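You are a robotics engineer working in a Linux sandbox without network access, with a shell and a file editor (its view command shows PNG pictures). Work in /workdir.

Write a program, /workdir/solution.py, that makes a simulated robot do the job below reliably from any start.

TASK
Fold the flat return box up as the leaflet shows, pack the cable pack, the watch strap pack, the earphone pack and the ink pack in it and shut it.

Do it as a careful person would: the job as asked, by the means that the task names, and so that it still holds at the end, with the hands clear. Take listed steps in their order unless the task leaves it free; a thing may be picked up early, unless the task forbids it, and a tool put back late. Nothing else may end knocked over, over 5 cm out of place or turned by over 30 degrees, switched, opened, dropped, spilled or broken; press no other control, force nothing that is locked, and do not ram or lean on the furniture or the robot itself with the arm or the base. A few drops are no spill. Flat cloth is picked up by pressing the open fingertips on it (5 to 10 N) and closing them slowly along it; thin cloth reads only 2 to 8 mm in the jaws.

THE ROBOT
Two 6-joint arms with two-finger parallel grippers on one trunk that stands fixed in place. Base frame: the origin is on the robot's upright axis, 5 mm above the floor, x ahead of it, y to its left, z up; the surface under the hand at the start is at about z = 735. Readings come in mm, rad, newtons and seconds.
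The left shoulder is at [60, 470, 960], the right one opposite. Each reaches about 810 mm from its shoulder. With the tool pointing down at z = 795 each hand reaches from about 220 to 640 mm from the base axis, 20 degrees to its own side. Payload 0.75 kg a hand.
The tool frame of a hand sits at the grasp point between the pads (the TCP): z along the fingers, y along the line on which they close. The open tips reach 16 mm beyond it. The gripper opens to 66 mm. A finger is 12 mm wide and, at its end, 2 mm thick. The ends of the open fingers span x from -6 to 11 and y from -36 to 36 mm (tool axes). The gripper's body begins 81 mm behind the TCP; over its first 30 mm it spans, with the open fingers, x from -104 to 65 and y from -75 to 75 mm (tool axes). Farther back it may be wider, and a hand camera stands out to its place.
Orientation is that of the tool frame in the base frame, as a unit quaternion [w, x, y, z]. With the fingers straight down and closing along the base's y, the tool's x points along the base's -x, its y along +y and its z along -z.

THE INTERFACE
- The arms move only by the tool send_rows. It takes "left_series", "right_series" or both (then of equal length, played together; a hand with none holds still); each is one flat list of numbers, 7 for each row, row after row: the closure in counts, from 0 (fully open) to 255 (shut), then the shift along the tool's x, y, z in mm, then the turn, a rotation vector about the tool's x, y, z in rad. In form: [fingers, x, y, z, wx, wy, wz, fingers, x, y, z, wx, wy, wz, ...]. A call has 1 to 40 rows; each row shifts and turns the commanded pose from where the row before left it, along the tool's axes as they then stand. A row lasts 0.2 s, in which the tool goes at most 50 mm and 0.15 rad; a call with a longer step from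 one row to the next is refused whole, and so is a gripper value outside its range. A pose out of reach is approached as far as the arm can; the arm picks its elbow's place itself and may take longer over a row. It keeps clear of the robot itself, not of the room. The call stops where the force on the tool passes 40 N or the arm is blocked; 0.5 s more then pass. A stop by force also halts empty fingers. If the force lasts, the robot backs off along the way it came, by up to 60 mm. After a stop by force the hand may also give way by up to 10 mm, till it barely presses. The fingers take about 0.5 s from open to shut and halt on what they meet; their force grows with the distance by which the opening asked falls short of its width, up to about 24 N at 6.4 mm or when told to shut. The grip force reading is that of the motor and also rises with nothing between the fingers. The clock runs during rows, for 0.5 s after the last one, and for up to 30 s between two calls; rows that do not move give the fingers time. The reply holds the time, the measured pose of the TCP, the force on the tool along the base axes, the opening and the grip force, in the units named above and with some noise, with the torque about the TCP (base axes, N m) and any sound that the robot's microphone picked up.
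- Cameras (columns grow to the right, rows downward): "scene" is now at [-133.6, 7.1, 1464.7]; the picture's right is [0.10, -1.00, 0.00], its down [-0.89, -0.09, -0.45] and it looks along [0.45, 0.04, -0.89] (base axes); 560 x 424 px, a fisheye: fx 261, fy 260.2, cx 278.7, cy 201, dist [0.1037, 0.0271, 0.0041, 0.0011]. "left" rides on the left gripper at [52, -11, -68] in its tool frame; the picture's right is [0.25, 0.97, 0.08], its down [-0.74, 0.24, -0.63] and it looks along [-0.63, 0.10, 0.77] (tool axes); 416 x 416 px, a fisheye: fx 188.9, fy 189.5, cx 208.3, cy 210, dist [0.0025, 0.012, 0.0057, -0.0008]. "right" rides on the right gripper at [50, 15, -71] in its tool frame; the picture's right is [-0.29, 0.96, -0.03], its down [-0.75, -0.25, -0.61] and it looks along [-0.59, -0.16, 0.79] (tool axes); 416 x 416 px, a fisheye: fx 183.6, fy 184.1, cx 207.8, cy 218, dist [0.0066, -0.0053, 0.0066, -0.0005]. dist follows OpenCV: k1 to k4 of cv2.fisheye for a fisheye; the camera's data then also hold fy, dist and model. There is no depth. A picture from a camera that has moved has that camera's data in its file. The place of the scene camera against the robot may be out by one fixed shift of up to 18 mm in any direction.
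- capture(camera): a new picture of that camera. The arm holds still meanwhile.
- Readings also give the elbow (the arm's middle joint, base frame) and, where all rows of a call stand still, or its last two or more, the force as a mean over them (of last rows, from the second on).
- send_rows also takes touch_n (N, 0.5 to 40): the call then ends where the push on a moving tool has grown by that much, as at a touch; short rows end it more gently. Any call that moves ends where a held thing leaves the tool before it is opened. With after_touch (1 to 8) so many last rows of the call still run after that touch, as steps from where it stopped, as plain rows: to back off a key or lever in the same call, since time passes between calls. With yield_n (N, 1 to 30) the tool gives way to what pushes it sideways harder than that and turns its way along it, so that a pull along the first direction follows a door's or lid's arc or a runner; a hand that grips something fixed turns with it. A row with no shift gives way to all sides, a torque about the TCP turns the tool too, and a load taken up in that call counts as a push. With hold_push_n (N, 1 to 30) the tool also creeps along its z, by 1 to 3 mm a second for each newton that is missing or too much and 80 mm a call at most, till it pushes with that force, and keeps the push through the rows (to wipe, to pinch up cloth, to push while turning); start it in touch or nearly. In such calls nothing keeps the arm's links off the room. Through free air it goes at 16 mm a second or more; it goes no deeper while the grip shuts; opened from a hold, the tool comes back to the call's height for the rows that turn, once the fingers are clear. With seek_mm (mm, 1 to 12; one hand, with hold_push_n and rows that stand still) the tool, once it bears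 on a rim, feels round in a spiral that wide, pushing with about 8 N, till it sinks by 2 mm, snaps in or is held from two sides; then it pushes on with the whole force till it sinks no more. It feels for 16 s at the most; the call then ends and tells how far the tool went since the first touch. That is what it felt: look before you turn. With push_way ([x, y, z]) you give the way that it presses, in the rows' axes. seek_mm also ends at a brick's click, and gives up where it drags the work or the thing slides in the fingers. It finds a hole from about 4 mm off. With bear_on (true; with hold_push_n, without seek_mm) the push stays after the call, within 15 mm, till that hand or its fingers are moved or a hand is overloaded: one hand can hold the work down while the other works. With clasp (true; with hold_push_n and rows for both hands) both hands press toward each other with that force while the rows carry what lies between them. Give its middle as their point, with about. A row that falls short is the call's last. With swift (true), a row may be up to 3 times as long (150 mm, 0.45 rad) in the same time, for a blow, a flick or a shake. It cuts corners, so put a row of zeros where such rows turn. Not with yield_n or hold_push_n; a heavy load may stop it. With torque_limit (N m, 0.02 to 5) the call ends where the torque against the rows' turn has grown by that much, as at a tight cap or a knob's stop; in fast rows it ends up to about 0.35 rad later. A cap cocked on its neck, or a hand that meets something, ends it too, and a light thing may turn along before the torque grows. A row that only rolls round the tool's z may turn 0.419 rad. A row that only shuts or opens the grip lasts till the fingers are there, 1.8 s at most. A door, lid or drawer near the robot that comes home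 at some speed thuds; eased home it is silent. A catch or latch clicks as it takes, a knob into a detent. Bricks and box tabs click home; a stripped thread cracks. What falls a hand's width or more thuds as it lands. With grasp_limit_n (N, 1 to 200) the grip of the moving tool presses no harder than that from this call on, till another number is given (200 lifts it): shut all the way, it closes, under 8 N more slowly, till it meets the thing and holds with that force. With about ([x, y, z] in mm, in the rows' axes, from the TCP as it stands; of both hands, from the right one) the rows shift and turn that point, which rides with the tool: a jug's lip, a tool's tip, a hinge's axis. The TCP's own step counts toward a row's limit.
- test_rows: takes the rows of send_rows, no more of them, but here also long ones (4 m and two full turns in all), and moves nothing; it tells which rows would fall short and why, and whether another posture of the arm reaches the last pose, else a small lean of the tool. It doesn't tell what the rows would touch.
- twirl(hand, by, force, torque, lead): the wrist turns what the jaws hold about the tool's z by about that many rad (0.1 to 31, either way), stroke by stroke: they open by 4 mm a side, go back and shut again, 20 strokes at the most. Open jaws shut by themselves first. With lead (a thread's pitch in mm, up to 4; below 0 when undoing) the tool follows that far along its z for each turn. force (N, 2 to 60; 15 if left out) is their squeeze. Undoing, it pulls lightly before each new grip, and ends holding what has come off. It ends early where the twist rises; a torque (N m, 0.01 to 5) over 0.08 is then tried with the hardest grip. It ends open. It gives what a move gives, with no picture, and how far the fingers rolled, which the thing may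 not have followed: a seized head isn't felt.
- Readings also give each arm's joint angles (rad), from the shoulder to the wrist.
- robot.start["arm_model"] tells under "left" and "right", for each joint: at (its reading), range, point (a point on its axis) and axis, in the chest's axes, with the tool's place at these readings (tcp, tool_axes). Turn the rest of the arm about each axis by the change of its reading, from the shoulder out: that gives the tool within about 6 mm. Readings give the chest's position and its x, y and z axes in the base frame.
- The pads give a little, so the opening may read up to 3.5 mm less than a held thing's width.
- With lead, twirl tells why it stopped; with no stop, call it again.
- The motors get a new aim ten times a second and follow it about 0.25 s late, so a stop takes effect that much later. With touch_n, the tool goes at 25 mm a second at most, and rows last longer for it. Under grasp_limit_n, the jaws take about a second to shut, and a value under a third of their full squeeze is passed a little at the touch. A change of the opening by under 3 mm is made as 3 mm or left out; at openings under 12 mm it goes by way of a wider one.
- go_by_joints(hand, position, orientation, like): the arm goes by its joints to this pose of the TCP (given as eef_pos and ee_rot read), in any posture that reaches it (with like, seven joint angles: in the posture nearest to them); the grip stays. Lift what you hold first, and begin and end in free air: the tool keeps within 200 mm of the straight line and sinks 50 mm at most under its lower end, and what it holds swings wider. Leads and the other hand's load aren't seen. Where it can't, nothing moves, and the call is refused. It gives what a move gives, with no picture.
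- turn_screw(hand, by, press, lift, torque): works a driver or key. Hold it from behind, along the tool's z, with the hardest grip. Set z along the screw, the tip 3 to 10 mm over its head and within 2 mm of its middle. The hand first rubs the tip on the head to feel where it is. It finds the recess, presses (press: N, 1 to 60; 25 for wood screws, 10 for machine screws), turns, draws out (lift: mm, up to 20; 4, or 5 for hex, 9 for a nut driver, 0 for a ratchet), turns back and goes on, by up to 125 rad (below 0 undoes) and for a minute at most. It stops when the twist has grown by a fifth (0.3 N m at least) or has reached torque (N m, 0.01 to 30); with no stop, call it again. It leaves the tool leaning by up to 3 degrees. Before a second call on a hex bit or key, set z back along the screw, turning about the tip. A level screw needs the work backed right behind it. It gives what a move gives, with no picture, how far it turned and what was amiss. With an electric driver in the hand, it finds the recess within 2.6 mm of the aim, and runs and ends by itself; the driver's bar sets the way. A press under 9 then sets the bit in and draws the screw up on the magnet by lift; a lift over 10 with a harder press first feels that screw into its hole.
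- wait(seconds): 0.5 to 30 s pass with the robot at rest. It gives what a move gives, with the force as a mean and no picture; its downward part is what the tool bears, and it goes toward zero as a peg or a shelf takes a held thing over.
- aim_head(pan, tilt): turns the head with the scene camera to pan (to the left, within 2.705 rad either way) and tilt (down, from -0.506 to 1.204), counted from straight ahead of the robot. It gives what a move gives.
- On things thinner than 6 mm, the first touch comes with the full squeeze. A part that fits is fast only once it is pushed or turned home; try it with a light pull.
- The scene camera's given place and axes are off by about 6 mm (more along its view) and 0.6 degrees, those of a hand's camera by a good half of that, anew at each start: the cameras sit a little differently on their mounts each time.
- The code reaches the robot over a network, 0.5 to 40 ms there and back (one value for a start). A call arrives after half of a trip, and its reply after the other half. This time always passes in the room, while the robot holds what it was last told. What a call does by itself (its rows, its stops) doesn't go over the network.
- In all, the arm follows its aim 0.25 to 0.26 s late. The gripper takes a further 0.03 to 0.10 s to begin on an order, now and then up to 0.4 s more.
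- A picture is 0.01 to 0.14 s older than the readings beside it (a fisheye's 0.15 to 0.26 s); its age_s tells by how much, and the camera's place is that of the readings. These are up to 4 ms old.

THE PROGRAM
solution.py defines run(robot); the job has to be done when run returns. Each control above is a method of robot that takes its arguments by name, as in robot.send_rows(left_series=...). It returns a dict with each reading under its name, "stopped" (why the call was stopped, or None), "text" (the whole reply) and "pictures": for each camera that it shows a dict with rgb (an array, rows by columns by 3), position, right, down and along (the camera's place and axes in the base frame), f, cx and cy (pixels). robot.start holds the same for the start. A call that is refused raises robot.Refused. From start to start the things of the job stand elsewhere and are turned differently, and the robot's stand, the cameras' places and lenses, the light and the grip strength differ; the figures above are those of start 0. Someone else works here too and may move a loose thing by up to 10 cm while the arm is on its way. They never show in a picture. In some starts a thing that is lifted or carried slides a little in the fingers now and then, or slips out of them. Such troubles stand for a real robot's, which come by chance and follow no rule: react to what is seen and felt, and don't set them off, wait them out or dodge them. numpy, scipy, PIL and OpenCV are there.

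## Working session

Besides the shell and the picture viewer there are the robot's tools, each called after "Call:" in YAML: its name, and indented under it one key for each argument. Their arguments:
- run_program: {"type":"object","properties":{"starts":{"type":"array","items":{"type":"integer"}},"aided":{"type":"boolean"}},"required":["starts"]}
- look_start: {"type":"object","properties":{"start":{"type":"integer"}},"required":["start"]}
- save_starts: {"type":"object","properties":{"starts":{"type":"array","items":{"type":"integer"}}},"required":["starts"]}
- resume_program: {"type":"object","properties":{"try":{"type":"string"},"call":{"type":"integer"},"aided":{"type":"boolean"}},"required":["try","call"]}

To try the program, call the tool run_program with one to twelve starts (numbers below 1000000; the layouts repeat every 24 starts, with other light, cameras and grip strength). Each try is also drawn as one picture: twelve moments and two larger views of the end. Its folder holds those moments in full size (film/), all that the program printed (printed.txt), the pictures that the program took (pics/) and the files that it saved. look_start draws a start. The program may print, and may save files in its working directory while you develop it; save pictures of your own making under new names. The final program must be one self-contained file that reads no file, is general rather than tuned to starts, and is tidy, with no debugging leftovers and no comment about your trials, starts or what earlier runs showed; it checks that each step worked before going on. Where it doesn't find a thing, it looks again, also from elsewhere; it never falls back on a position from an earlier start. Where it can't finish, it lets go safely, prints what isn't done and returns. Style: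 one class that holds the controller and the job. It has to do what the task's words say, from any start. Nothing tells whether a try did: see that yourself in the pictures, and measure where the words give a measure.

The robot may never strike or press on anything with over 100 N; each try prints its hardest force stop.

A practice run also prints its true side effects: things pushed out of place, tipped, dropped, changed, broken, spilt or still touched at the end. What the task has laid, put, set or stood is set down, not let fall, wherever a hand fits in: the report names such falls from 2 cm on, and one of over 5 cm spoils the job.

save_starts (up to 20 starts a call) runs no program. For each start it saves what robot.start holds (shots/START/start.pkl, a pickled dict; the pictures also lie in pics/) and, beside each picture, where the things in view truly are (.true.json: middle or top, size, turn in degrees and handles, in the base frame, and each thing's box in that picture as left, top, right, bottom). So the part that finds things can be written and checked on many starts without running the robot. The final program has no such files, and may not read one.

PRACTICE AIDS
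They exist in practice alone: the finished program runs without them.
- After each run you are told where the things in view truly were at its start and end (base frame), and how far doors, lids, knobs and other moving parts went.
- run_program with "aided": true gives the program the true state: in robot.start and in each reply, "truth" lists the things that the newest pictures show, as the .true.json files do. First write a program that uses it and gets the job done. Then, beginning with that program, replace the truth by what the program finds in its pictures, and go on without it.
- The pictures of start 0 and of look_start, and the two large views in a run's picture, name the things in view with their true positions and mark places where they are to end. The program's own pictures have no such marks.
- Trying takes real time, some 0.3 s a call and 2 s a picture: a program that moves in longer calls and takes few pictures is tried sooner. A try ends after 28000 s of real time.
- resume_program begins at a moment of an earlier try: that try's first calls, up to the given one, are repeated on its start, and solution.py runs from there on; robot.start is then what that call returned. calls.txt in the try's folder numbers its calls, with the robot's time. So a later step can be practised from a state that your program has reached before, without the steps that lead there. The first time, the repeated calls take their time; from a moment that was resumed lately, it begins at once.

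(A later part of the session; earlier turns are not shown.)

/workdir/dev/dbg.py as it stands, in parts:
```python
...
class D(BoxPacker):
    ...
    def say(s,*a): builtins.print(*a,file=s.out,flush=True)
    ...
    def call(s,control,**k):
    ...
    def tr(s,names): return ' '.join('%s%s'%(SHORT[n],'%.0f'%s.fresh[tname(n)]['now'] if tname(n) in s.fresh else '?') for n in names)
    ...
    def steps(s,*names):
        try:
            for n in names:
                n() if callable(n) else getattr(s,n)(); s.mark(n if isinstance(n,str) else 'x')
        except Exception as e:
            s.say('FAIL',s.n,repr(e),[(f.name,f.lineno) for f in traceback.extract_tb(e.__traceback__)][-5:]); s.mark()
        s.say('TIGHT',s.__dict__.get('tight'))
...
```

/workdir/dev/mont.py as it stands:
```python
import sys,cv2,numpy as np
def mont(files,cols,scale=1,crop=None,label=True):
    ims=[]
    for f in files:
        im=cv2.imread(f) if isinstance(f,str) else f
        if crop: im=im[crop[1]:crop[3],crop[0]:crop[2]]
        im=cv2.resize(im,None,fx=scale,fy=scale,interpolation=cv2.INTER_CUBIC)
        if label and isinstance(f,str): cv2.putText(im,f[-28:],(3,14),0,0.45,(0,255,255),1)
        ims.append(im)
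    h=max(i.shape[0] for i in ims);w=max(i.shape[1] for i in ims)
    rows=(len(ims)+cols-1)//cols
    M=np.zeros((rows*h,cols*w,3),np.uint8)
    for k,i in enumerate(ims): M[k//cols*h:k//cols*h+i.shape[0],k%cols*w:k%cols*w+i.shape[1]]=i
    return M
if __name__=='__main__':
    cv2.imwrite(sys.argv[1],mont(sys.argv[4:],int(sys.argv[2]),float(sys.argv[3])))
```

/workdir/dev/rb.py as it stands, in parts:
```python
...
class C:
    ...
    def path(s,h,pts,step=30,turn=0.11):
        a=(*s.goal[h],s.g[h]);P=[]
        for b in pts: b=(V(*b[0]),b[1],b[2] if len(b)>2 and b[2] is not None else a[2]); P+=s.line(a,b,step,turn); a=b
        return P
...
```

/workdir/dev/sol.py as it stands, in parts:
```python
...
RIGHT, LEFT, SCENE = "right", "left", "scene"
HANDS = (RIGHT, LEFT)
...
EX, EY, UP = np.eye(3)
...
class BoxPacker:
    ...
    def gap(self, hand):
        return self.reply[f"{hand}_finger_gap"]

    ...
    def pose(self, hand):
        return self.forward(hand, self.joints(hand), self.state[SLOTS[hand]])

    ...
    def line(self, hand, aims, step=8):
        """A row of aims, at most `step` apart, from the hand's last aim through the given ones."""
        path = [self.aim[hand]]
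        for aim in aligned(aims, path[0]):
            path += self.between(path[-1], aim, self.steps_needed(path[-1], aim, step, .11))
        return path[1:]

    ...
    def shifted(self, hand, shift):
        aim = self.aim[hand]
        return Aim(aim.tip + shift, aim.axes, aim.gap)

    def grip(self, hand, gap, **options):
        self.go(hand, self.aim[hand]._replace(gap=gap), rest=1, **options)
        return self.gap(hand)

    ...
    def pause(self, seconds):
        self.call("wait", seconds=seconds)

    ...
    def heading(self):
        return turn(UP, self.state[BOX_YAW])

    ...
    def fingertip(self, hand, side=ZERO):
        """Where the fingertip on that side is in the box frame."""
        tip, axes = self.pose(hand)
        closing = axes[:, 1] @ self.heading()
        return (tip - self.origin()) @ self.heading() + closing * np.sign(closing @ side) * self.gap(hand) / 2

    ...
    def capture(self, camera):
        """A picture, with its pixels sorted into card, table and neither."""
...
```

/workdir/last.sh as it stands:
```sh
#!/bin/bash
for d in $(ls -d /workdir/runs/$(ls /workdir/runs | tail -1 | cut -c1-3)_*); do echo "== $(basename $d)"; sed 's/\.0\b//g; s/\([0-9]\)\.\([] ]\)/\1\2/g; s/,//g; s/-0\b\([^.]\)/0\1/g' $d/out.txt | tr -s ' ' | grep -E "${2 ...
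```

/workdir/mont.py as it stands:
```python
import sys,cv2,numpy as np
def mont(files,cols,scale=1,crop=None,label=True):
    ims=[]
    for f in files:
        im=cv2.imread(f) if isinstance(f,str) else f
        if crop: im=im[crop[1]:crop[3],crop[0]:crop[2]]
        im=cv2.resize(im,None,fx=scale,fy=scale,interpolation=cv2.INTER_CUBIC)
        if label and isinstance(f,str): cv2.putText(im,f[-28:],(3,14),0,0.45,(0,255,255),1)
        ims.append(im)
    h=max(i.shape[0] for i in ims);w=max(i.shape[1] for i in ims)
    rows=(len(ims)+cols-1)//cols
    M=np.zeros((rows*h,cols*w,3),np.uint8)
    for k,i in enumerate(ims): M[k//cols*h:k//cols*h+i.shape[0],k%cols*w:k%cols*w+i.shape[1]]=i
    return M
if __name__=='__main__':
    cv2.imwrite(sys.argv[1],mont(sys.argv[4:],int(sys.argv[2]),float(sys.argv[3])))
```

Call:
resume_program:
  try: "113_start33"
  call: 284
  aided: true

```text
start 33: the program crashed; ended at 628 s after 17 calls; force stops 1, the hardest at 40 N; side effects: flat box front is still touched; flat box inner is still touched; picture: runs/119_start33/film.png
truly, at the start (base frame, mm): flat return box middle [369.0, -105.0, 738.0], turned -104.0 degrees; cable pack middle [306.0, 94.0, 749.0], turned -79.0 degrees; flat return box inside top [371.0, -106.0, 739.0], turned -104.0 degrees; watch strap pack middle [308.0, 174.0, 749.0], turned 147.0 degrees; earphone pack middle [417.0, 98.0, 750.0], turned -119.0 degrees; ink pack middle [388.0, 170.0, 750.0], turned 52.0 degrees; goods tray middle [352.0, 139.0, 742.0], turned 89.0 degrees; flat return box front wall middle [280.0, -83.0, 738.0], turned to -0.0 degrees (shut 90.0, open 0.0); flat return box wall top middle [255.0, -77.0, 738.0], turned to -0.0 degrees (shut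 90.0, open 0.0); flat return box inner wall middle [230.0, -71.0, 738.0], turned to 0.0 degrees (shut 90.0, open 0.0); flat return box left front ear middle [304.0, 23.0, 738.0], turned to -0.0 degrees (shut 90.0, open 0.0); flat return box right front ear middle [252.0, -189.0, 738.0], turned to -0.0 degrees (shut 90.0, open 0.0); flat return box left side middle [396.0, 1.0, 738.0], turned to 0.0 degrees (shut 90.0, open 0.0); flat return box right side middle [343.0, -211.0, 738.0], turned to 0.0 degrees (shut 90.0, open 0.0); flat return box back wall middle [458.0, -127.0, 738.0], turned to -0.0 degrees (shut 90.0, open 0.0); flat return box left back ear middle [484.0, -22.0, 738.0], turned to 0.0 degrees (shut 90.0, open 0.0)
truly, at the end (base frame, mm): flat return box middle [330.0, -144.0, 749.0], turned -90.0 degrees; cable pack middle [306.0, 99.0, 749.0], turned -80.0 degrees; flat return box inside top [332.0, -144.0, 751.0], turned -90.0 degrees; watch strap pack middle [309.0, 179.0, 749.0], turned 146.0 degrees; earphone pack middle [416.0, 101.0, 750.0], turned -120.0 degrees; ink pack middle [389.0, 174.0, 750.0], turned 51.0 degrees; flat return box right front ear middle [264.0, -203.0, 770.0], turned to 89.9 degrees (shut 90.0, open 0.0); flat return box front wall middle [260.0, -144.0, 769.0], turned to 90.4 degrees (shut 90.0, open 0.0); flat return box inner wall middle [266.0, -144.0, 773.0], turned to 117.6 degrees (shut 90.0, open 0.0); flat return box wall top middle [263.0, -144.0, 793.0], turned to 62.0 degrees (shut 90.0, open 0.0); flat return box left front ear middle [263.0, -85.0, 770.0], turned to 89.9 degrees (shut 90.0, open 0.0); flat return box right side middle [330.0, -231.0, 772.0], turned to 88.1 degrees (shut 90.0, open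 0.0); flat return box left side middle [329.0, -56.0, 772.0], turned to 88.1 degrees (shut 90.0, open 0.0); flat return box right back ear middle [420.0, -236.0, 775.0], turned to -12.6 degrees (shut 90.0, open 0.0); flat return box left back ear middle [420.0, -55.0, 775.0], turned to -2.6 degrees (shut 90.0, open 0.0); flat return box back wall middle [422.0, -143.0, 752.0], turned to -1.2 degrees (shut 90.0, open 0.0)
truly, parts that move: flat return box front wall turns from 90 (shut) to 0 (open) degrees: -0 at the start, -0 to 90.6 on the way, 90.4 at the end; flat return box wall top turns from 90 (shut) to 0 (open) degrees: -0 at the start, -0 to 65.6 on the way, 62 at the end; flat return box inner wall turns from 90 (shut) to 0 (open) degrees: 0 at the start, 0 to 120.6 on the way, 117.6 at the end; flat return box left front ear turns from 90 (shut) to 0 (open) degrees: -0 at the start, -0 to 91.6 on the way, 89.9 at the end; flat return box right front ear turns from 90 (shut) to 0 (open) degrees: -0 at the start, -0 to 90.1 on the way, 89.9 at the end; flat return box left side turns from 90 (shut) to 0 (open) degrees: 0 at the start, 0 to 88.1 on the way, 88.1 at the end; flat return box right side turns from 90 (shut) to 0 (open) degrees: 0 at the start, 0 to 88.1 on the way, 88.1 at the end; flat return box back wall turns from 90 (shut) to 0 (open) degrees: -0 at the start, -1.2 to -0 on the way, -1.2 at the end
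Traceback (most recent call last):
  File "/workdir/dev/dbg.py", line 77, in steps
    n() if callable(n) else getattr(s,n)(); s.mark(n if isinstance(n,str) else 'x')
                            ~~~~~~~~~~~~^^
  File "/workdir/dev/sol.py", line 1142, in press_tabs_home
    self.park(LEFT)
    ~~~~~~~~~^^^^^^
  File "/workdir/dev/sol.py", line 508, in park
    self.play(paths)
    ~~~~~~~~~^^^^^^^
  File "/workdir/dev/dbg.py", line 37, in play
    if not(s.split and set(w)&set(s.verbose)) or {'fly','park','overlook'}&set(w): return super().play(paths,**k)
                                                                                          ~~~~~~~~~~~~^^^^^^^^^^^
  File "/workdir/dev/sol.py", line 459, in play
    require(pressing, complaint or "a hand is held back")
    ~~~~~~~^^^^^^^^^^^^^^^^^^^^^^^^^^^^^^^^^^^^^^^^^^^^^^
  File "/workdir/dev/sol.py", line 253, in require
    raise RuntimeError(complaint)
RuntimeError: a hand ran into something

During handling of the above exception, another exception occurred:

Traceback (most recent call last):
  File "solution.py", line 6, in run
    c.steps('press_tabs_home')
    ~~~~~~~^^^^^^^^^^^^^^^^^^^
  File "/workdir/dev/dbg.py", line 79, in steps
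    s.say('FAIL',s.n,repr(e),[(f.name,f.lineno) for f in traceback.extract_tb(e.__traceback__)][-5:]); s.mark()
                                                                                                       ~~~~~~^^
  File "/workdir/dev/dbg.py", line 20, in mark
    def mark(s,tag=''): pickle.dump(s.dump(),open(f'state_{s.n}.pkl','wb')); tag and s.say('MARK',s.n,tag,int(s.reply['time_s']))
                        ~~~~~~~~~~~^^^^^^^^^^^^^^^^^^^^^^^^^^^^^^^^^^^^^^^^
AttributeError: Can't get local object 'run.<locals>.<lambda>'
```

```bash
cd /workdir && ./last.sh 60 | cut -c1-200
```

```text
== 119_start33
 285 send l [-63.6 -61.3 58.3] e [ 2 2 -2] g 0 25 F [-3 -3 2] fw90 wt60 iw119
 288 send l [-66.6 -65.8 50.6] e [-1 -3 0] g 0 25 F [ 2 2 11] fw90 wt60 iw119
 289 send l [-66.7 -66.3 50.4] e [-1 -3 0] g 0 26 F [ 5 3 20] fw90 wt61 iw119
 290 send r [ 24.9 -66.7 14.4] e [-4 5 3] g 8.3 21 F [-2 0 -2] fw90 wt61 iw119
 291 send l [-66.7 -67 51 ] e [-1 -4 1] g 0 25 F [ 5 2 28] fw90 wt62 iw118
 292 send r [ 24.8 -66.9 14.2] e [-4 5 3] g 8.3 21 F [-2 0 -2] fw90 wt62 iw118
 293 send l [-67 -67.1 50.9] e [-1 -4 1] g 0 24 F [ 5 2 27] fw90 wt62 iw117
 294 send r [ 24.7 -67.1 14.2] e [-4 5 3] g 8.3 22 F [-3 0 -2] fw90 wt62 iw117
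 295 send l [-67.1 -67.3 50.9] e [-1 -4 1] g 0 26 F [ 6 1 30] fw90 wt63 iw117
 296 send r [ 24.5 -67.2 14.1] e [-4 5 3] g 8.3 21 F [-3 0 -2] fw90 wt63 iw116
 297 send l [-67.2 -67.5 50.8] e [-1 -4 1] g 0 25 F [ 5 3 31] fw90 wt64 iw116
 298 send r [ 24.2 -67.4 14.1] e [-4 5 3] g 8.3 22 F [-3 0 -3] fw90 wt65 iw115
 299 send r [ 24.1 -67.5 14.1] e [-5 4 3] g 8.3 22 F [-4 -1 -3] fw90 wt66 iw114
 300 send l [-96.2 -88.7 73.9] e [ 14 -26 -6] g 0 26 F [ 26 7 -14] fw90 wt63 iw117
 >> 301 send stopped in row 6 (left hand): the force on the tool passed its limit at 40 N (the readings are from after the stop)
 301 send l [-113.1 -95.8 68.9] e [ 348 -13 -156] g 0 25 F [-1 -3 0] fw90 wt62 iw118
FAIL 301 RuntimeError('a hand ran into something') [('press_tabs_home' 1142) ('park' 508) ('play' 37) ('play' 459) ('require' 253)]
```

```bash
cd /workdir && cat > solution.py <<'E'
import sys; sys.path.insert(0,'/workdir/dev')
from dbg import *
def run(robot):
    c=D(robot,('113_start33',284))
    def show(t): c.say(t,c.gap(RIGHT),c.reply['right_finger_force'],c.tr(['wall top','inner wall']))
    c.pause(.5); show('wait')
    def row(f,n=2,**k): c.call('send_rows',right_series=[f,0,0,0,0,0,0]*n,**k); show((f,n,k))
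    row(255,grasp_limit_n=13); c.say(c.reply['text'][-300:])
    row(255,10,grasp_limit_n=10)
    row(255,10,grasp_limit_n=4)
    row(255,grasp_limit_n=200)
    row(255,grasp_limit_n=13)
    row(250,grasp_limit_n=13)
    row(240,grasp_limit_n=13)
    row(255,grasp_limit_n=13)
    row(255,grasp_limit_n=200)
    row(235)
    row(255,grasp_limit_n=13)
    row(255,grasp_limit_n=200)
    row(230)
    row(255)
    row(215)
    row(255)
    row(255,grasp_limit_n=13)
E
```

```text
(no output)
```

Call:
resume_program:
  try: "113_start33"
  call: 284
  aided: true

```text
start 33: the program ran to its end; ended at 630 s after 18 calls; force stops 0; side effects: flat box front is still touched; flat box inner is still touched; picture: runs/120_start33/film.png
truly, at the start (base frame, mm): flat return box middle [369.0, -105.0, 738.0], turned -104.0 degrees; cable pack middle [306.0, 94.0, 749.0], turned -79.0 degrees; flat return box inside top [371.0, -106.0, 739.0], turned -104.0 degrees; watch strap pack middle [308.0, 174.0, 749.0], turned 147.0 degrees; earphone pack middle [417.0, 98.0, 750.0], turned -119.0 degrees; ink pack middle [388.0, 170.0, 750.0], turned 52.0 degrees; goods tray middle [352.0, 139.0, 742.0], turned 89.0 degrees; flat return box front wall middle [280.0, -83.0, 738.0], turned to -0.0 degrees (shut 90.0, open 0.0); flat return box wall top middle [255.0, -77.0, 738.0], turned to -0.0 degrees (shut 90.0, open 0.0); flat return box inner wall middle [230.0, -71.0, 738.0], turned to 0.0 degrees (shut 90.0, open 0.0); flat return box left front ear middle [304.0, 23.0, 738.0], turned to -0.0 degrees (shut 90.0, open 0.0); flat return box right front ear middle [252.0, -189.0, 738.0], turned to -0.0 degrees (shut 90.0, open 0.0); flat return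 box left side middle [396.0, 1.0, 738.0], turned to 0.0 degrees (shut 90.0, open 0.0); flat return box right side middle [343.0, -211.0, 738.0], turned to 0.0 degrees (shut 90.0, open 0.0); flat return box back wall middle [458.0, -127.0, 738.0], turned to -0.0 degrees (shut 90.0, open 0.0); flat return box left back ear middle [484.0, -22.0, 738.0], turned to 0.0 degrees (shut 90.0, open 0.0)
truly, at the end (base frame, mm): flat return box middle [345.0, -191.0, 738.0], turned -95.0 degrees; cable pack middle [306.0, 99.0, 749.0], turned -80.0 degrees; flat return box inside top [346.0, -191.0, 740.0], turned -95.0 degrees; watch strap pack middle [309.0, 179.0, 749.0], turned 146.0 degrees; earphone pack middle [416.0, 101.0, 750.0], turned -120.0 degrees; ink pack middle [389.0, 174.0, 750.0], turned 51.0 degrees; flat return box inner wall middle [282.0, -186.0, 764.0], turned to 119.6 degrees (shut 90.0, open 0.0); flat return box front wall middle [276.0, -185.0, 760.0], turned to 90.6 degrees (shut 90.0, open 0.0); flat return box wall top middle [279.0, -186.0, 785.0], turned to 59.8 degrees (shut 90.0, open 0.0); flat return box right side middle [337.0, -278.0, 761.0], turned to 87.9 degrees (shut 90.0, open 0.0); flat return box left side middle [352.0, -104.0, 761.0], turned to 87.9 degrees (shut 90.0, open 0.0); flat return box back wall middle [436.0, -199.0, 739.0], turned to -0.6 degrees (shut 90.0, open 0.0); flat return box right back ear middle [427.0, -291.0, 761.0], turned to -12.6 degrees (shut 90.0, open 0.0); goods tray middle [352.0, 144.0, 742.0], turned 87.0 degrees; flat return box lid middle [522.0, -206.0, 738.0], turned to -0.1 degrees (shut 90.0, open 0.0); flat return box right lid wing middle [517.0, -305.0, 738.0], turned to 0.2 degrees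 (shut 90.0, open 0.0)
truly, parts that move: flat return box front wall turns from 90 (shut) to 0 (open) degrees: -0 at the start, -0 to 90.6 on the way, 90.6 at the end; flat return box wall top turns from 90 (shut) to 0 (open) degrees: -0 at the start, -0 to 60 on the way, 59.8 at the end; flat return box inner wall turns from 90 (shut) to 0 (open) degrees: 0 at the start, 0 to 120.2 on the way, 119.6 at the end; flat return box left front ear turns from 90 (shut) to 0 (open) degrees: -0 at the start, -0 to -0 on the way, -0 at the end; flat return box right front ear turns from 90 (shut) to 0 (open) degrees: -0 at the start, -0 to -0 on the way, -0 at the end; flat return box left side turns from 90 (shut) to 0 (open) degrees: 0 at the start, 0 to 87.9 on the way, 87.9 at the end; flat return box right side turns from 90 (shut) to 0 (open) degrees: 0 at the start, 0 to 87.9 on the way, 87.9 at the end; flat return box back wall turns from 90 (shut) to 0 (open) degrees: -0 at the start, -0.8 to -0 on the way, -0.6 at the end
```

```bash
cd /workdir && ./last.sh 60 | cut -c1-200
```

```text
== 120_start33
wait 8.3 20.9 wt60 iw119
(255 2 {'grasp_limit_n': 13}) 8.3 21 wt60 iw119
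0 2.194 0.115 0.559 2.473]
right_elbow: [168.9 -350.8 1220]
right joints allow a turn about the tool's z of: [0.524 -5.411]
chest position: [-0.2 0.1 960.3]
chest axes: [[1 0 0] [0 1 0] [0 0 1]]
head pan tilt: [-0.302 1.002]
stops so far: 1 the hardest at 40 N
(255 10 {'grasp_limit_n': 10}) 8.3 20.7 wt60 iw119
(255 10 {'grasp_limit_n': 4}) 8.3 21.1 wt60 iw119
(255 2 {'grasp_limit_n': 200}) 8.3 21.3 wt60 iw119
(255 2 {'grasp_limit_n': 13}) 8.3 20.4 wt60 iw119
(250 2 {'grasp_limit_n': 13}) 8.3 21.2 wt60 iw119
(240 2 {'grasp_limit_n': 13}) 8.3 20.4 wt60 iw119
(255 2 {'grasp_limit_n': 13}) 8.3 21 wt60 iw119
(255 2 {'grasp_limit_n': 200}) 8.3 20.8 wt60 iw119
(235 2 {}) 8.3 21 wt60 iw119
(255 2 {'grasp_limit_n': 13}) 8.3 20.8 wt60 iw119
(255 2 {'grasp_limit_n': 200}) 8.3 21.2 wt60 iw119
(230 2 {}) 8.3 21.4 wt60 iw119
(255 2 {}) 8.3 21.4 wt60 iw119
(215 2 {}) 9.3 6.6 wt58 iw120
(255 2 {}) 8 30.6 wt59 iw120
(255 2 {'grasp_limit_n': 13}) 8.3 14.2 wt60 iw120
```

```bash
cd /workdir && tail -3 runs/119_start33/calls.txt && cat > solution.py <<'E'
import sys; sys.path.insert(0,'/workdir/dev')
from dbg import *
class E(D):
    def glance(s,*a): pass
    def fly(s,*a): pass
    def go(s,h,*aims,**k):
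        if h==LEFT and len(aims)==3:
            s.split=1; super().go(h,*aims[:2]); super().go(h,s.shifted(h,6*UP))
            for cam in HANDS: cv2.imwrite(f's{s.n:04d}_{cam}.jpg',s.capture(cam)['rgb'][:,:,::-1])
            s.grip(h,10); super().go(h,s.shifted(h,12*UP))
            for cam in HANDS: cv2.imwrite(f's{s.n:04d}_{cam}.jpg',s.capture(cam)['rgb'][:,:,::-1])
            raise RuntimeError('end')
        super().go(h,*aims,**k)
def run(robot):
    c=E(robot,('113_start33',284)); c.verbose=['press_tabs_home']; c.watch=['front wall','wall top','inner wall']
    c.steps('press_tabs_home')
E
```

```text
299 623.1 s send_rows
300 626.3 s send_rows
301 627.8 s send_rows
```

Call:
resume_program:
  try: "113_start33"
  call: 284
  aided: true

```text
start 33: the program ran to its end; ended at 631 s after 30 calls; force stops 0; side effects: flat box front is still touched; flat box inner is still touched; picture: runs/121_start33/film.png
truly, at the start (base frame, mm): flat return box middle [369.0, -105.0, 738.0], turned -104.0 degrees; cable pack middle [306.0, 94.0, 749.0], turned -79.0 degrees; flat return box inside top [371.0, -106.0, 739.0], turned -104.0 degrees; watch strap pack middle [308.0, 174.0, 749.0], turned 147.0 degrees; earphone pack middle [417.0, 98.0, 750.0], turned -119.0 degrees; ink pack middle [388.0, 170.0, 750.0], turned 52.0 degrees; goods tray middle [352.0, 139.0, 742.0], turned 89.0 degrees; flat return box front wall middle [280.0, -83.0, 738.0], turned to -0.0 degrees (shut 90.0, open 0.0); flat return box wall top middle [255.0, -77.0, 738.0], turned to -0.0 degrees (shut 90.0, open 0.0); flat return box inner wall middle [230.0, -71.0, 738.0], turned to 0.0 degrees (shut 90.0, open 0.0); flat return box left front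 ear middle [304.0, 23.0, 738.0], turned to -0.0 degrees (shut 90.0, open 0.0); flat return box right front ear middle [252.0, -189.0, 738.0], turned to -0.0 degrees (shut 90.0, open 0.0); flat return box left side middle [396.0, 1.0, 738.0], turned to 0.0 degrees (shut 90.0, open 0.0); flat return box right side middle [343.0, -211.0, 738.0], turned to 0.0 degrees (shut 90.0, open 0.0); flat return box back wall middle [458.0, -127.0, 738.0], turned to -0.0 degrees (shut 90.0, open 0.0); flat return box left back ear middle [484.0, -22.0, 738.0], turned to 0.0 degrees (shut 90.0, open 0.0)
truly, at the end (base frame, mm): flat return box middle [345.0, -190.0, 738.0], turned -95.0 degrees; cable pack middle [306.0, 99.0, 749.0], turned -80.0 degrees; flat return box inside top [346.0, -190.0, 740.0], turned -95.0 degrees; watch strap pack middle [309.0, 179.0, 749.0], turned 146.0 degrees; earphone pack middle [416.0, 101.0, 750.0], turned -120.0 degrees; ink pack middle [389.0, 174.0, 750.0], turned 51.0 degrees; flat return box inner wall middle [282.0, -185.0, 763.0], turned to 112.9 degrees (shut 90.0, open 0.0); flat return box front wall middle [276.0, -185.0, 761.0], turned to 90.1 degrees (shut 90.0, open 0.0); flat return box wall top middle [279.0, -185.0, 784.0], turned to 67.0 degrees (shut 90.0, open 0.0); flat return box right side middle [337.0, -277.0, 761.0], turned to 88.2 degrees (shut 90.0, open 0.0); flat return box left side middle [352.0, -103.0, 761.0], turned to 88.2 degrees (shut 90.0, open 0.0); flat return box back wall middle [436.0, -198.0, 738.0], turned to -0.6 degrees (shut 90.0, open 0.0); flat return box left back ear middle [443.0, -110.0, 761.0], turned to -2.6 degrees (shut 90.0, open 0.0); flat return box right back ear middle [427.0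, -290.0, 761.0], turned to -12.6 degrees (shut 90.0, open 0.0); flat return box lid middle [522.0, -205.0, 738.0], turned to 0.1 degrees (shut 90.0, open 0.0); flat return box right lid wing middle [517.0, -303.0, 738.0], turned to 0.1 degrees (shut 90.0, open 0.0)
truly, parts that move: flat return box front wall turns from 90 (shut) to 0 (open) degrees: -0 at the start, -0 to 90.5 on the way, 90.1 at the end; flat return box wall top turns from 90 (shut) to 0 (open) degrees: -0 at the start, -0 to 67.3 on the way, 67 at the end; flat return box inner wall turns from 90 (shut) to 0 (open) degrees: 0 at the start, 0 to 119.4 on the way, 112.9 at the end; flat return box left front ear turns from 90 (shut) to 0 (open) degrees: -0 at the start, -0 to -0 on the way, -0 at the end; flat return box right front ear turns from 90 (shut) to 0 (open) degrees: -0 at the start, -0 to -0 on the way, -0 at the end; flat return box left side turns from 90 (shut) to 0 (open) degrees: 0 at the start, 0 to 88.2 on the way, 88.2 at the end; flat return box right side turns from 90 (shut) to 0 (open) degrees: 0 at the start, 0 to 88.2 on the way, 88.2 at the end; flat return box back wall turns from 90 (shut) to 0 (open) degrees: -0 at the start, -0.8 to -0 on the way, -0.6 at the end
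```

```bash
cd /workdir && ./last.sh 18 | cut -c1-200; python mont.py /tmp/a.jpg 4 .9 $(ls runs/121*/s*_{left,right}.jpg | sort)
```

```text
== 121_start33
 295 send l [-67.1 -67.7 50.7] e [-1 -5 1] g 0 25 F [ 5 2 32] fw90 wt64 iw116
 296 send r [ 24.2 -67.4 14.2] e [-4 5 3] g 8.3 21 F [-4 0 -3] fw90 wt64 iw115
 297 send l [-67.4 -67.9 50.4] e [-1 -5 0] g 0 25 F [ 6 2 33] fw90 wt65 iw115
 298 send r [ 24 -67.6 14.1] e [-5 4 3] g 8.3 22 F [-4 -1 -3] fw90 wt66 iw114
 299 send r [ 24 -67.9 14.2] e [-5 4 3] g 8.3 21 F [-3 0 -3] fw90 wt67 iw113
 300 send l [-67.7 -67.6 50.1] e [-2 -5 0] g 0 25 F [0 -1 20] fw90 wt67 iw113
 301 send l [-67.4 -66.8 50.1] e [-1 -4 0] g 0 25 F [-3 -2 13] fw90 wt67 iw113
 302 send l [-66.9 -66.2 50.5] e [-1 -3 0] g 0 26 F [-1 -1 4] fw90 wt67 iw113
 303 send l [-63.7 -64.3 54.3] e [ 2 -1 4] g 0 25 F [-1 -1 -2] fw90 wt67 iw113
 304 send l [-63.3 -64.4 57.2] e [ 3 -1 3] g 0 25 F [ 4 1 -2] fw90 wt67 iw113
 305 send l [-65.1 -65.2 58.4] e [ 1 -2 0] g 0 24 F [ 6 3 -3] fw90 wt67 iw113
 306 send l [-66.8 -66.7 62.1] e [-1 -4 -2] g 0 25 F [ 3 1 -2] fw90 wt67 iw113
 309 send l [-66.4 -66.8 63.5] e [0 -4 -1] g 9.9 0 F [ 4 2 -2] fw90 wt67 iw113
 310 send l [-66.4 -66.8 63.5] e [0 -4 -1] g 9.9 0 F [ 4 3 -3] fw90 wt67 iw113
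 311 send l [-67.2 -66.5 67.2] e [-1 -4 -3] g 9.9 0 F [ 2 0 -3] fw90 wt67 iw113
 312 send l [-67.3 -66 74.2] e [-1 -3 -2] g 9.9 0 F [ 3 2 -2] fw90 wt67 iw113
FAIL 314 RuntimeError('end') [('steps' 77) ('press_tabs_home' 1141) ('go' 12)]
TIGHT None
```

View /tmp/a.jpg

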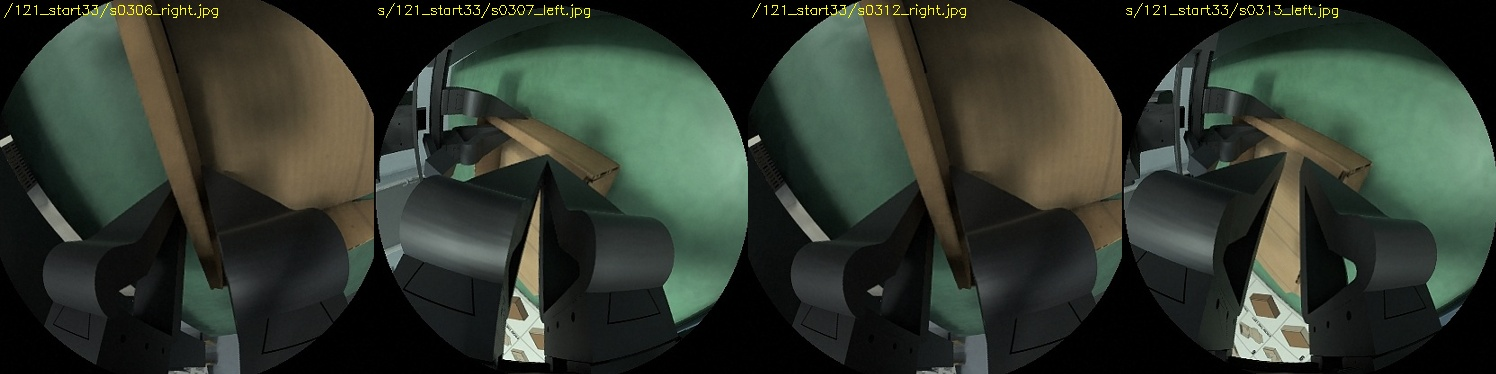

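```bash
cd /workdir && ls runs/119_start33/film | tail -5; python - <<'E'
import cv2,glob
f=sorted(glob.glob('/workdir/runs/119_start33/film/*'))
im=cv2.imread('/workdir/runs/119_start33/film.png'); cv2.imwrite('/tmp/b.jpg',im[600:])
ims=[cv2.imread(x) for x in f]; print([i.shape for i in ims])
import numpy as np
cv2.imwrite('/tmp/a.jpg',np.hstack([cv2.resize(ims[i][100:260,170:330],None,fx=2.5,fy=2.5,interpolation=cv2.INTER_CUBIC) for i in (7,9,10,11)]).astype(float).clip(0,128)*2)
E
```

```text
07_609s.png
08_609s.png
09_609s.png
10_628s.png
11_628s.png
[(400, 640, 3), (400, 640, 3), (400, 640, 3), (400, 640, 3), (400, 640, 3), (400, 640, 3), (400, 640, 3), (400, 640, 3), (400, 640, 3), (400, 640, 3), (400, 640, 3), (400, 640, 3)][ WARN:0@0.181] global loadsave.cpp:1063 imwrite_ Unsupported depth image for selected encoder is fallbacked to CV_8U.
```

View /tmp/a.jpg

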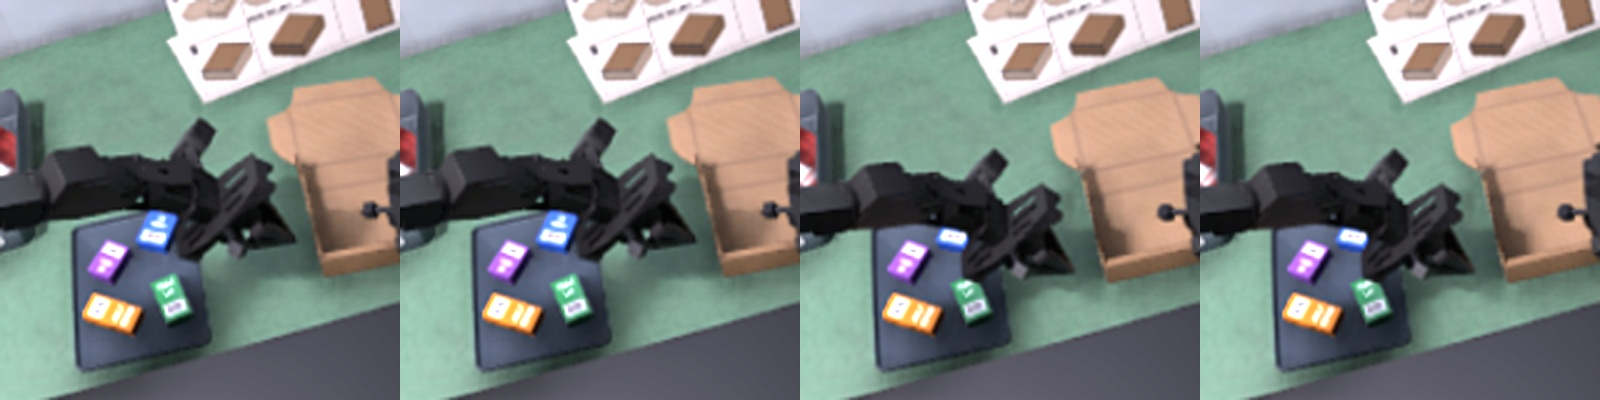

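```bash
cd /workdir && cat > solution.py <<'E'
import sys; sys.path.insert(0,'/workdir/dev')
from dbg import *
class E(D):
    def glance(s,*a): pass
    def fly(s,*a): pass
    def go(s,h,*aims,**k):
        if h==LEFT and len(aims)==3:
            s.say('R',s.fingertip(RIGHT),s.pose(RIGHT)[1][:,0]@s.heading(),s.pose(LEFT)[1][:,0]@s.heading())
            super().go(h,*aims[:2])
            for a in s.line(h,aims[2:]):
                super().go(h,a); s.say('R',s.fingertip(RIGHT),s.reply['right_contact_force']@s.heading(),s.reply['left_joint angles'])
            for cam in HANDS+(SCENE,): cv2.imwrite(f's{s.n:04d}_{cam}.jpg',s.capture(cam)['rgb'][:,:,::-1])
            raise RuntimeError('end')
        super().go(h,*aims,**k)
def run(robot):
    c=E(robot,('113_start33',284)); c.verbose=['press_tabs_home']; c.watch=['front wall','wall top','inner wall']
    c.steps('press_tabs_home')
E
```

```text
(no output)
```

Call:
resume_program:
  try: "113_start33"
  call: 284
  aided: true

```text
start 33: the program ran to its end; ended at 630 s after 26 calls; force stops 0; side effects: flat box front is still touched; flat box roll is still touched; flat box inner is still touched; picture: runs/122_start33/film.png
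truly, at the start (base frame, mm): flat return box middle [369.0, -105.0, 738.0], turned -104.0 degrees; cable pack middle [306.0, 94.0, 749.0], turned -79.0 degrees; flat return box inside top [371.0, -106.0, 739.0], turned -104.0 degrees; watch strap pack middle [308.0, 174.0, 749.0], turned 147.0 degrees; earphone pack middle [417.0, 98.0, 750.0], turned -119.0 degrees; ink pack middle [388.0, 170.0, 750.0], turned 52.0 degrees; goods tray middle [352.0, 139.0, 742.0], turned 89.0 degrees; flat return box front wall middle [280.0, -83.0, 738.0], turned to -0.0 degrees (shut 90.0, open 0.0); flat return box wall top middle [255.0, -77.0, 738.0], turned to -0.0 degrees (shut 90.0, open 0.0); flat return box inner wall middle [230.0, -71.0, 738.0], turned to 0.0 degrees (shut 90.0, open 0.0); flat return box left front ear middle [304.0, 23.0, 738.0], turned to -0.0 degrees (shut 90.0, open 0.0); flat return box right front ear middle [252.0, -189.0, 738.0], turned to -0.0 degrees (shut 90.0, open 0.0); flat return box left side middle [396.0, 1.0, 738.0], turned to 0.0 degrees (shut 90.0, open 0.0); flat return box right side middle [343.0, -211.0, 738.0], turned to 0.0 degrees (shut 90.0, open 0.0); flat return box back wall middle [458.0, -127.0, 738.0], turned to -0.0 degrees (shut 90.0, open 0.0); flat return box left back ear middle [484.0, -22.0, 738.0], turned to 0.0 degrees (shut 90.0, open 0.0)
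truly, at the end (base frame, mm): flat return box middle [334.0, -146.0, 758.0], turned -88.0 degrees; cable pack middle [306.0, 99.0, 749.0], turned -80.0 degrees; flat return box inside top [336.0, -146.0, 760.0], turned -88.0 degrees; watch strap pack middle [309.0, 179.0, 749.0], turned 146.0 degrees; earphone pack middle [416.0, 101.0, 750.0], turned -120.0 degrees; ink pack middle [389.0, 174.0, 750.0], turned 51.0 degrees; flat return box inner wall middle [270.0, -151.0, 780.0], turned to 116.8 degrees (shut 90.0, open 0.0); flat return box front wall middle [264.0, -150.0, 776.0], turned to 90.4 degrees (shut 90.0, open 0.0); flat return box wall top middle [266.0, -153.0, 800.0], turned to 62.9 degrees (shut 90.0, open 0.0); flat return box left front ear middle [265.0, -92.0, 784.0], turned to 89.8 degrees (shut 90.0, open 0.0); flat return box left side middle [330.0, -62.0, 791.0], turned to 88.2 degrees (shut 90.0, open 0.0); flat return box right side middle [335.0, -235.0, 770.0], turned to 88.2 degrees (shut 90.0, open 0.0); flat return box back wall middle [426.0, -144.0, 763.0], turned to -0.7 degrees (shut 90.0, open 0.0); flat return box right back ear middle [426.0, -239.0, 774.0], turned to -12.6 degrees (shut 90.0, open 0.0); flat return box lid middle [512.0, -142.0, 768.0], turned to 0.0 degrees (shut 90.0, open 0.0); flat return box left lid wing middle [512.0, -44.0, 780.0], turned to 0.3 degrees (shut 90.0, open 0.0)
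truly, parts that move: flat return box front wall turns from 90 (shut) to 0 (open) degrees: -0 at the start, -0 to 90.5 on the way, 90.4 at the end; flat return box wall top turns from 90 (shut) to 0 (open) degrees: -0 at the start, -0 to 68.2 on the way, 62.9 at the end; flat return box inner wall turns from 90 (shut) to 0 (open) degrees: 0 at the start, 0 to 119.4 on the way, 116.8 at the end; flat return box left front ear turns from 90 (shut) to 0 (open) degrees: -0 at the start, -0 to 89.8 on the way, 89.8 at the end; flat return box right front ear turns from 90 (shut) to 0 (open) degrees: -0 at the start, -0 to -0 on the way, -0 at the end; flat return box left side turns from 90 (shut) to 0 (open) degrees: 0 at the start, 0 to 88.2 on the way, 88.2 at the end; flat return box right side turns from 90 (shut) to 0 (open) degrees: 0 at the start, 0 to 88.2 on the way, 88.2 at the end; flat return box back wall turns from 90 (shut) to 0 (open) degrees: -0 at the start, -0.8 to -0 on the way, -0.7 at the end
```

```bash
cd /workdir && ./last.sh 19 | cut -c1-200; python mont.py /tmp/a.jpg 3 1 $(ls runs/122*/s*_{left,right,scene}.jpg | sort)
```

```text
== 122_start33
 299 send r [ 24 -67.5 14.2] e [-5 4 3] g 8.3 21 F [-4 1 -3] fw90 wt68 iw112
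R [ 24 -67.5 14.2] [-1 0 0] [0 -1 0]
 300 send l [-69 -63.7 50.7] e [-3 -1 -7] g 0 26 F [ 6 3 -7] fw90 wt68 iw112
 301 send l [-73.5 -69.8 52.5] e [-1 -7 -9] g 0 25 F [13 5 -9] fw90 wt68 iw112
R [ 19.8 -69.9 15.1] [-5.8 -1.9 7.9] [1.096 0.808 0 1.412 1.012 0.476 0.12]
 302 send l [-77.1 -72.7 56.4] e [ 1 -10 -8] g 0 26 F [ 15 5 -10] fw90 wt67 iw113
R [ 15.3 -71.1 16.5] [-8.5 -2.2 7.2] [1.096 0.787 0 1.438 1.03 0.476 0.098]
 303 send l [-80.8 -76.2 60.7] e [ 4 -13 -7] g 0 26 F [ 17 6 -11] fw90 wt66 iw114
R [ 10.2 -72.3 18.3] [-11.9 -3.6 7.2] [1.096 0.766 0 1.468 1.049 0.473 0.077]
 304 send l [-84.7 -79.5 65 ] e [ 6 -17 -6] g 0 25 F [ 21 6 -12] fw90 wt65 iw114
R [ 5.5 -73.8 19.7] [-15 -3.7 7.8] [1.096 0.744 0 1.497 1.07 0.473 0.051]
 305 send l [-88.3 -82.5 67.9] e [ 9 -19 -6] g 0 26 F [ 24 8 -13] fw90 wt64 iw115
R [ 1.2 -75 21.5] [-18.1 -5.3 8.6] [1.096 0.726 0 1.524 1.089 0.471 0.026]
 306 send l [-92.1 -85.6 71.2] e [ 12 -23 -6] g 0 25 F [ 26 7 -14] fw90 wt64 iw116
R [ -2.4 -76 23.3] [-20.2 -5.7 9.4] [1.096 0.707 0 1.548 1.103 0.471 0.007]
 307 send l [-98.5 -86.3 74.1] e [ 12 -23 -6] g 0 26 F [ 26 7 -14] fw90 wt63 iw117
R [ -4.1 -76.6 24 ] [-19.8 -4.9 9.4] [1.091 0.686 0 1.578 1.119 0.471 -0.016]
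FAIL 310 RuntimeError('end') [('steps' 77) ('press_tabs_home' 1141) ('go' 13)]
TIGHT None
```

View /tmp/a.jpg

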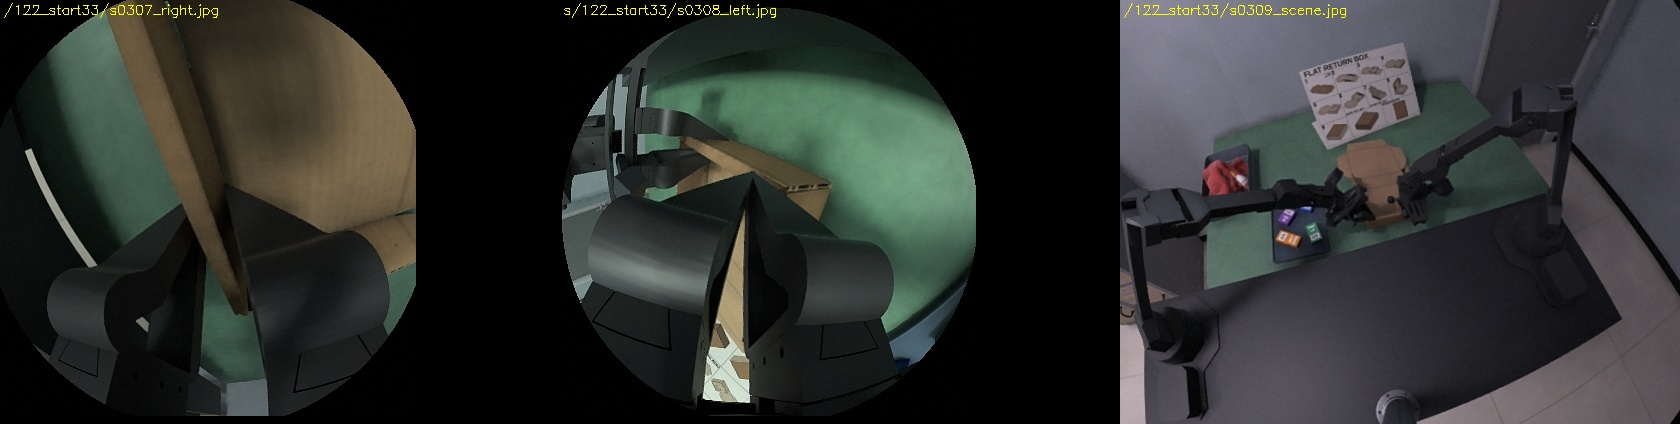

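```bash
cd /workdir && cat > solution.py <<'E'
import sys; sys.path.insert(0,'/workdir/dev')
from dbg import *
class E(D):
    def glance(s,*a): pass
    def fly(s,*a): pass
    def go(s,h,*aims,**k):
        if h==LEFT and len(aims)==3:
            super().go(h,*aims[:2])
            super().go(h,s.shifted(h,5*UP))
            s.grip(h,12)
            for a in s.line(h,[aims[2]._replace(gap=12)]):
                super().go(h,a)
            raise RuntimeError('end')
        super().go(h,*aims,**k)
def run(robot):
    c=E(robot,('113_start33',284)); c.verbose=['press_tabs_home']; c.watch=['front wall','wall top','inner wall']
    c.steps('press_tabs_home')
E
```

```text
(no output)
```

Call:
resume_program:
  try: "113_start33"
  call: 284
  aided: true

```text
start 33: the program ran to its end; ended at 631 s after 24 calls; force stops 0; side effects: flat box front is still touched; flat box inner is still touched; picture: runs/123_start33/film.png
truly, at the start (base frame, mm): flat return box middle [369.0, -105.0, 738.0], turned -104.0 degrees; cable pack middle [306.0, 94.0, 749.0], turned -79.0 degrees; flat return box inside top [371.0, -106.0, 739.0], turned -104.0 degrees; watch strap pack middle [308.0, 174.0, 749.0], turned 147.0 degrees; earphone pack middle [417.0, 98.0, 750.0], turned -119.0 degrees; ink pack middle [388.0, 170.0, 750.0], turned 52.0 degrees; goods tray middle [352.0, 139.0, 742.0], turned 89.0 degrees; flat return box front wall middle [280.0, -83.0, 738.0], turned to -0.0 degrees (shut 90.0, open 0.0); flat return box wall top middle [255.0, -77.0, 738.0], turned to -0.0 degrees (shut 90.0, open 0.0); flat return box inner wall middle [230.0, -71.0, 738.0], turned to 0.0 degrees (shut 90.0, open 0.0); flat return box left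 front ear middle [304.0, 23.0, 738.0], turned to -0.0 degrees (shut 90.0, open 0.0); flat return box right front ear middle [252.0, -189.0, 738.0], turned to -0.0 degrees (shut 90.0, open 0.0); flat return box left side middle [396.0, 1.0, 738.0], turned to 0.0 degrees (shut 90.0, open 0.0); flat return box right side middle [343.0, -211.0, 738.0], turned to 0.0 degrees (shut 90.0, open 0.0); flat return box back wall middle [458.0, -127.0, 738.0], turned to -0.0 degrees (shut 90.0, open 0.0); flat return box left back ear middle [484.0, -22.0, 738.0], turned to 0.0 degrees (shut 90.0, open 0.0)
truly, at the end (base frame, mm): flat return box middle [345.0, -190.0, 738.0], turned -95.0 degrees; cable pack middle [306.0, 99.0, 749.0], turned -80.0 degrees; flat return box inside top [346.0, -190.0, 740.0], turned -95.0 degrees; watch strap pack middle [309.0, 179.0, 749.0], turned 146.0 degrees; earphone pack middle [416.0, 101.0, 750.0], turned -120.0 degrees; ink pack middle [389.0, 174.0, 750.0], turned 51.0 degrees; flat return box inner wall middle [282.0, -185.0, 763.0], turned to 111.1 degrees (shut 90.0, open 0.0); flat return box front wall middle [276.0, -184.0, 761.0], turned to 90.0 degrees (shut 90.0, open 0.0); flat return box wall top middle [279.0, -185.0, 784.0], turned to 68.9 degrees (shut 90.0, open 0.0); flat return box right side middle [337.0, -277.0, 761.0], turned to 88.2 degrees (shut 90.0, open 0.0); flat return box left side middle [352.0, -103.0, 761.0], turned to 88.2 degrees (shut 90.0, open 0.0); flat return box back wall middle [436.0, -197.0, 738.0], turned to -0.6 degrees (shut 90.0, open 0.0); flat return box right back ear middle [427.0, -290.0, 761.0], turned to -12.6 degrees (shut 90.0, open 0.0); goods tray middle [352.0, 144.0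, 742.0], turned 87.0 degrees; flat return box lid middle [522.0, -204.0, 738.0], turned to 0.1 degrees (shut 90.0, open 0.0); flat return box right lid wing middle [517.0, -303.0, 738.0], turned to 0.1 degrees (shut 90.0, open 0.0)
truly, parts that move: flat return box front wall turns from 90 (shut) to 0 (open) degrees: -0 at the start, -0 to 90.5 on the way, 90 at the end; flat return box wall top turns from 90 (shut) to 0 (open) degrees: -0 at the start, -0 to 69.1 on the way, 68.9 at the end; flat return box inner wall turns from 90 (shut) to 0 (open) degrees: 0 at the start, 0 to 119.4 on the way, 111.1 at the end; flat return box left front ear turns from 90 (shut) to 0 (open) degrees: -0 at the start, -0 to -0 on the way, -0 at the end; flat return box right front ear turns from 90 (shut) to 0 (open) degrees: -0 at the start, -0 to -0 on the way, -0 at the end; flat return box left side turns from 90 (shut) to 0 (open) degrees: 0 at the start, 0 to 88.2 on the way, 88.2 at the end; flat return box right side turns from 90 (shut) to 0 (open) degrees: 0 at the start, 0 to 88.2 on the way, 88.2 at the end; flat return box back wall turns from 90 (shut) to 0 (open) degrees: -0 at the start, -0.8 to -0 on the way, -0.6 at the end
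```

```bash
cd /workdir && ./last.sh 13 | cut -c1-200
```

```text
== 123_start33
 298 send r [ 24 -67.2 14.3] e [-5 5 3] g 8.3 21 F [-3 0 -3] fw90 wt68 iw112
 299 send r [ 23.9 -67.4 14.3] e [-5 5 3] g 8.3 22 F [-3 -1 -2] fw90 wt69 iw111
 300 send l [-67.8 -62 57.9] e [-2 1 0] g 0 25 F [ 3 2 -3] fw90 wt69 iw111
 301 send l [-67.4 -61.9 62.6] e [-1 1 0] g 0 25 F [ 3 2 -3] fw90 wt69 iw111
 302 send l [-68.3 -62.6 62.7] e [-2 0 0] g 12.2 0 F [ 4 3 -3] fw90 wt69 iw111
 303 send l [-74.9 -62.4 65.4] e [-2 1 0] g 12.2 0 F [ 4 2 -3] fw90 wt69 iw111
 304 send l [-82.3 -63.9 68.2] e [-2 -1 0] g 12.2 0 F [ 4 3 -2] fw90 wt69 iw111
 305 send l [-89.7 -64.6 70.9] e [-2 -2 -1] g 12.2 0 F [ 4 3 -3] fw90 wt69 iw111
 306 send l [-97.6 -62.3 74.2] e [-2 1 0] g 12.2 0 F [ 3 2 -3] fw90 wt69 iw111
 307 send l [-104.6 -63.1 77.2] e [-2 0 0] g 12.2 0 F [ 4 3 -3] fw90 wt69 iw111
 308 send l [-112.5 -63.8 80.4] e [-2 -1 0] g 12.2 0 F [ 4 3 -1] fw90 wt69 iw111
FAIL 308 RuntimeError('end') [('steps' 77) ('press_tabs_home' 1141) ('go' 13)]
TIGHT None
```

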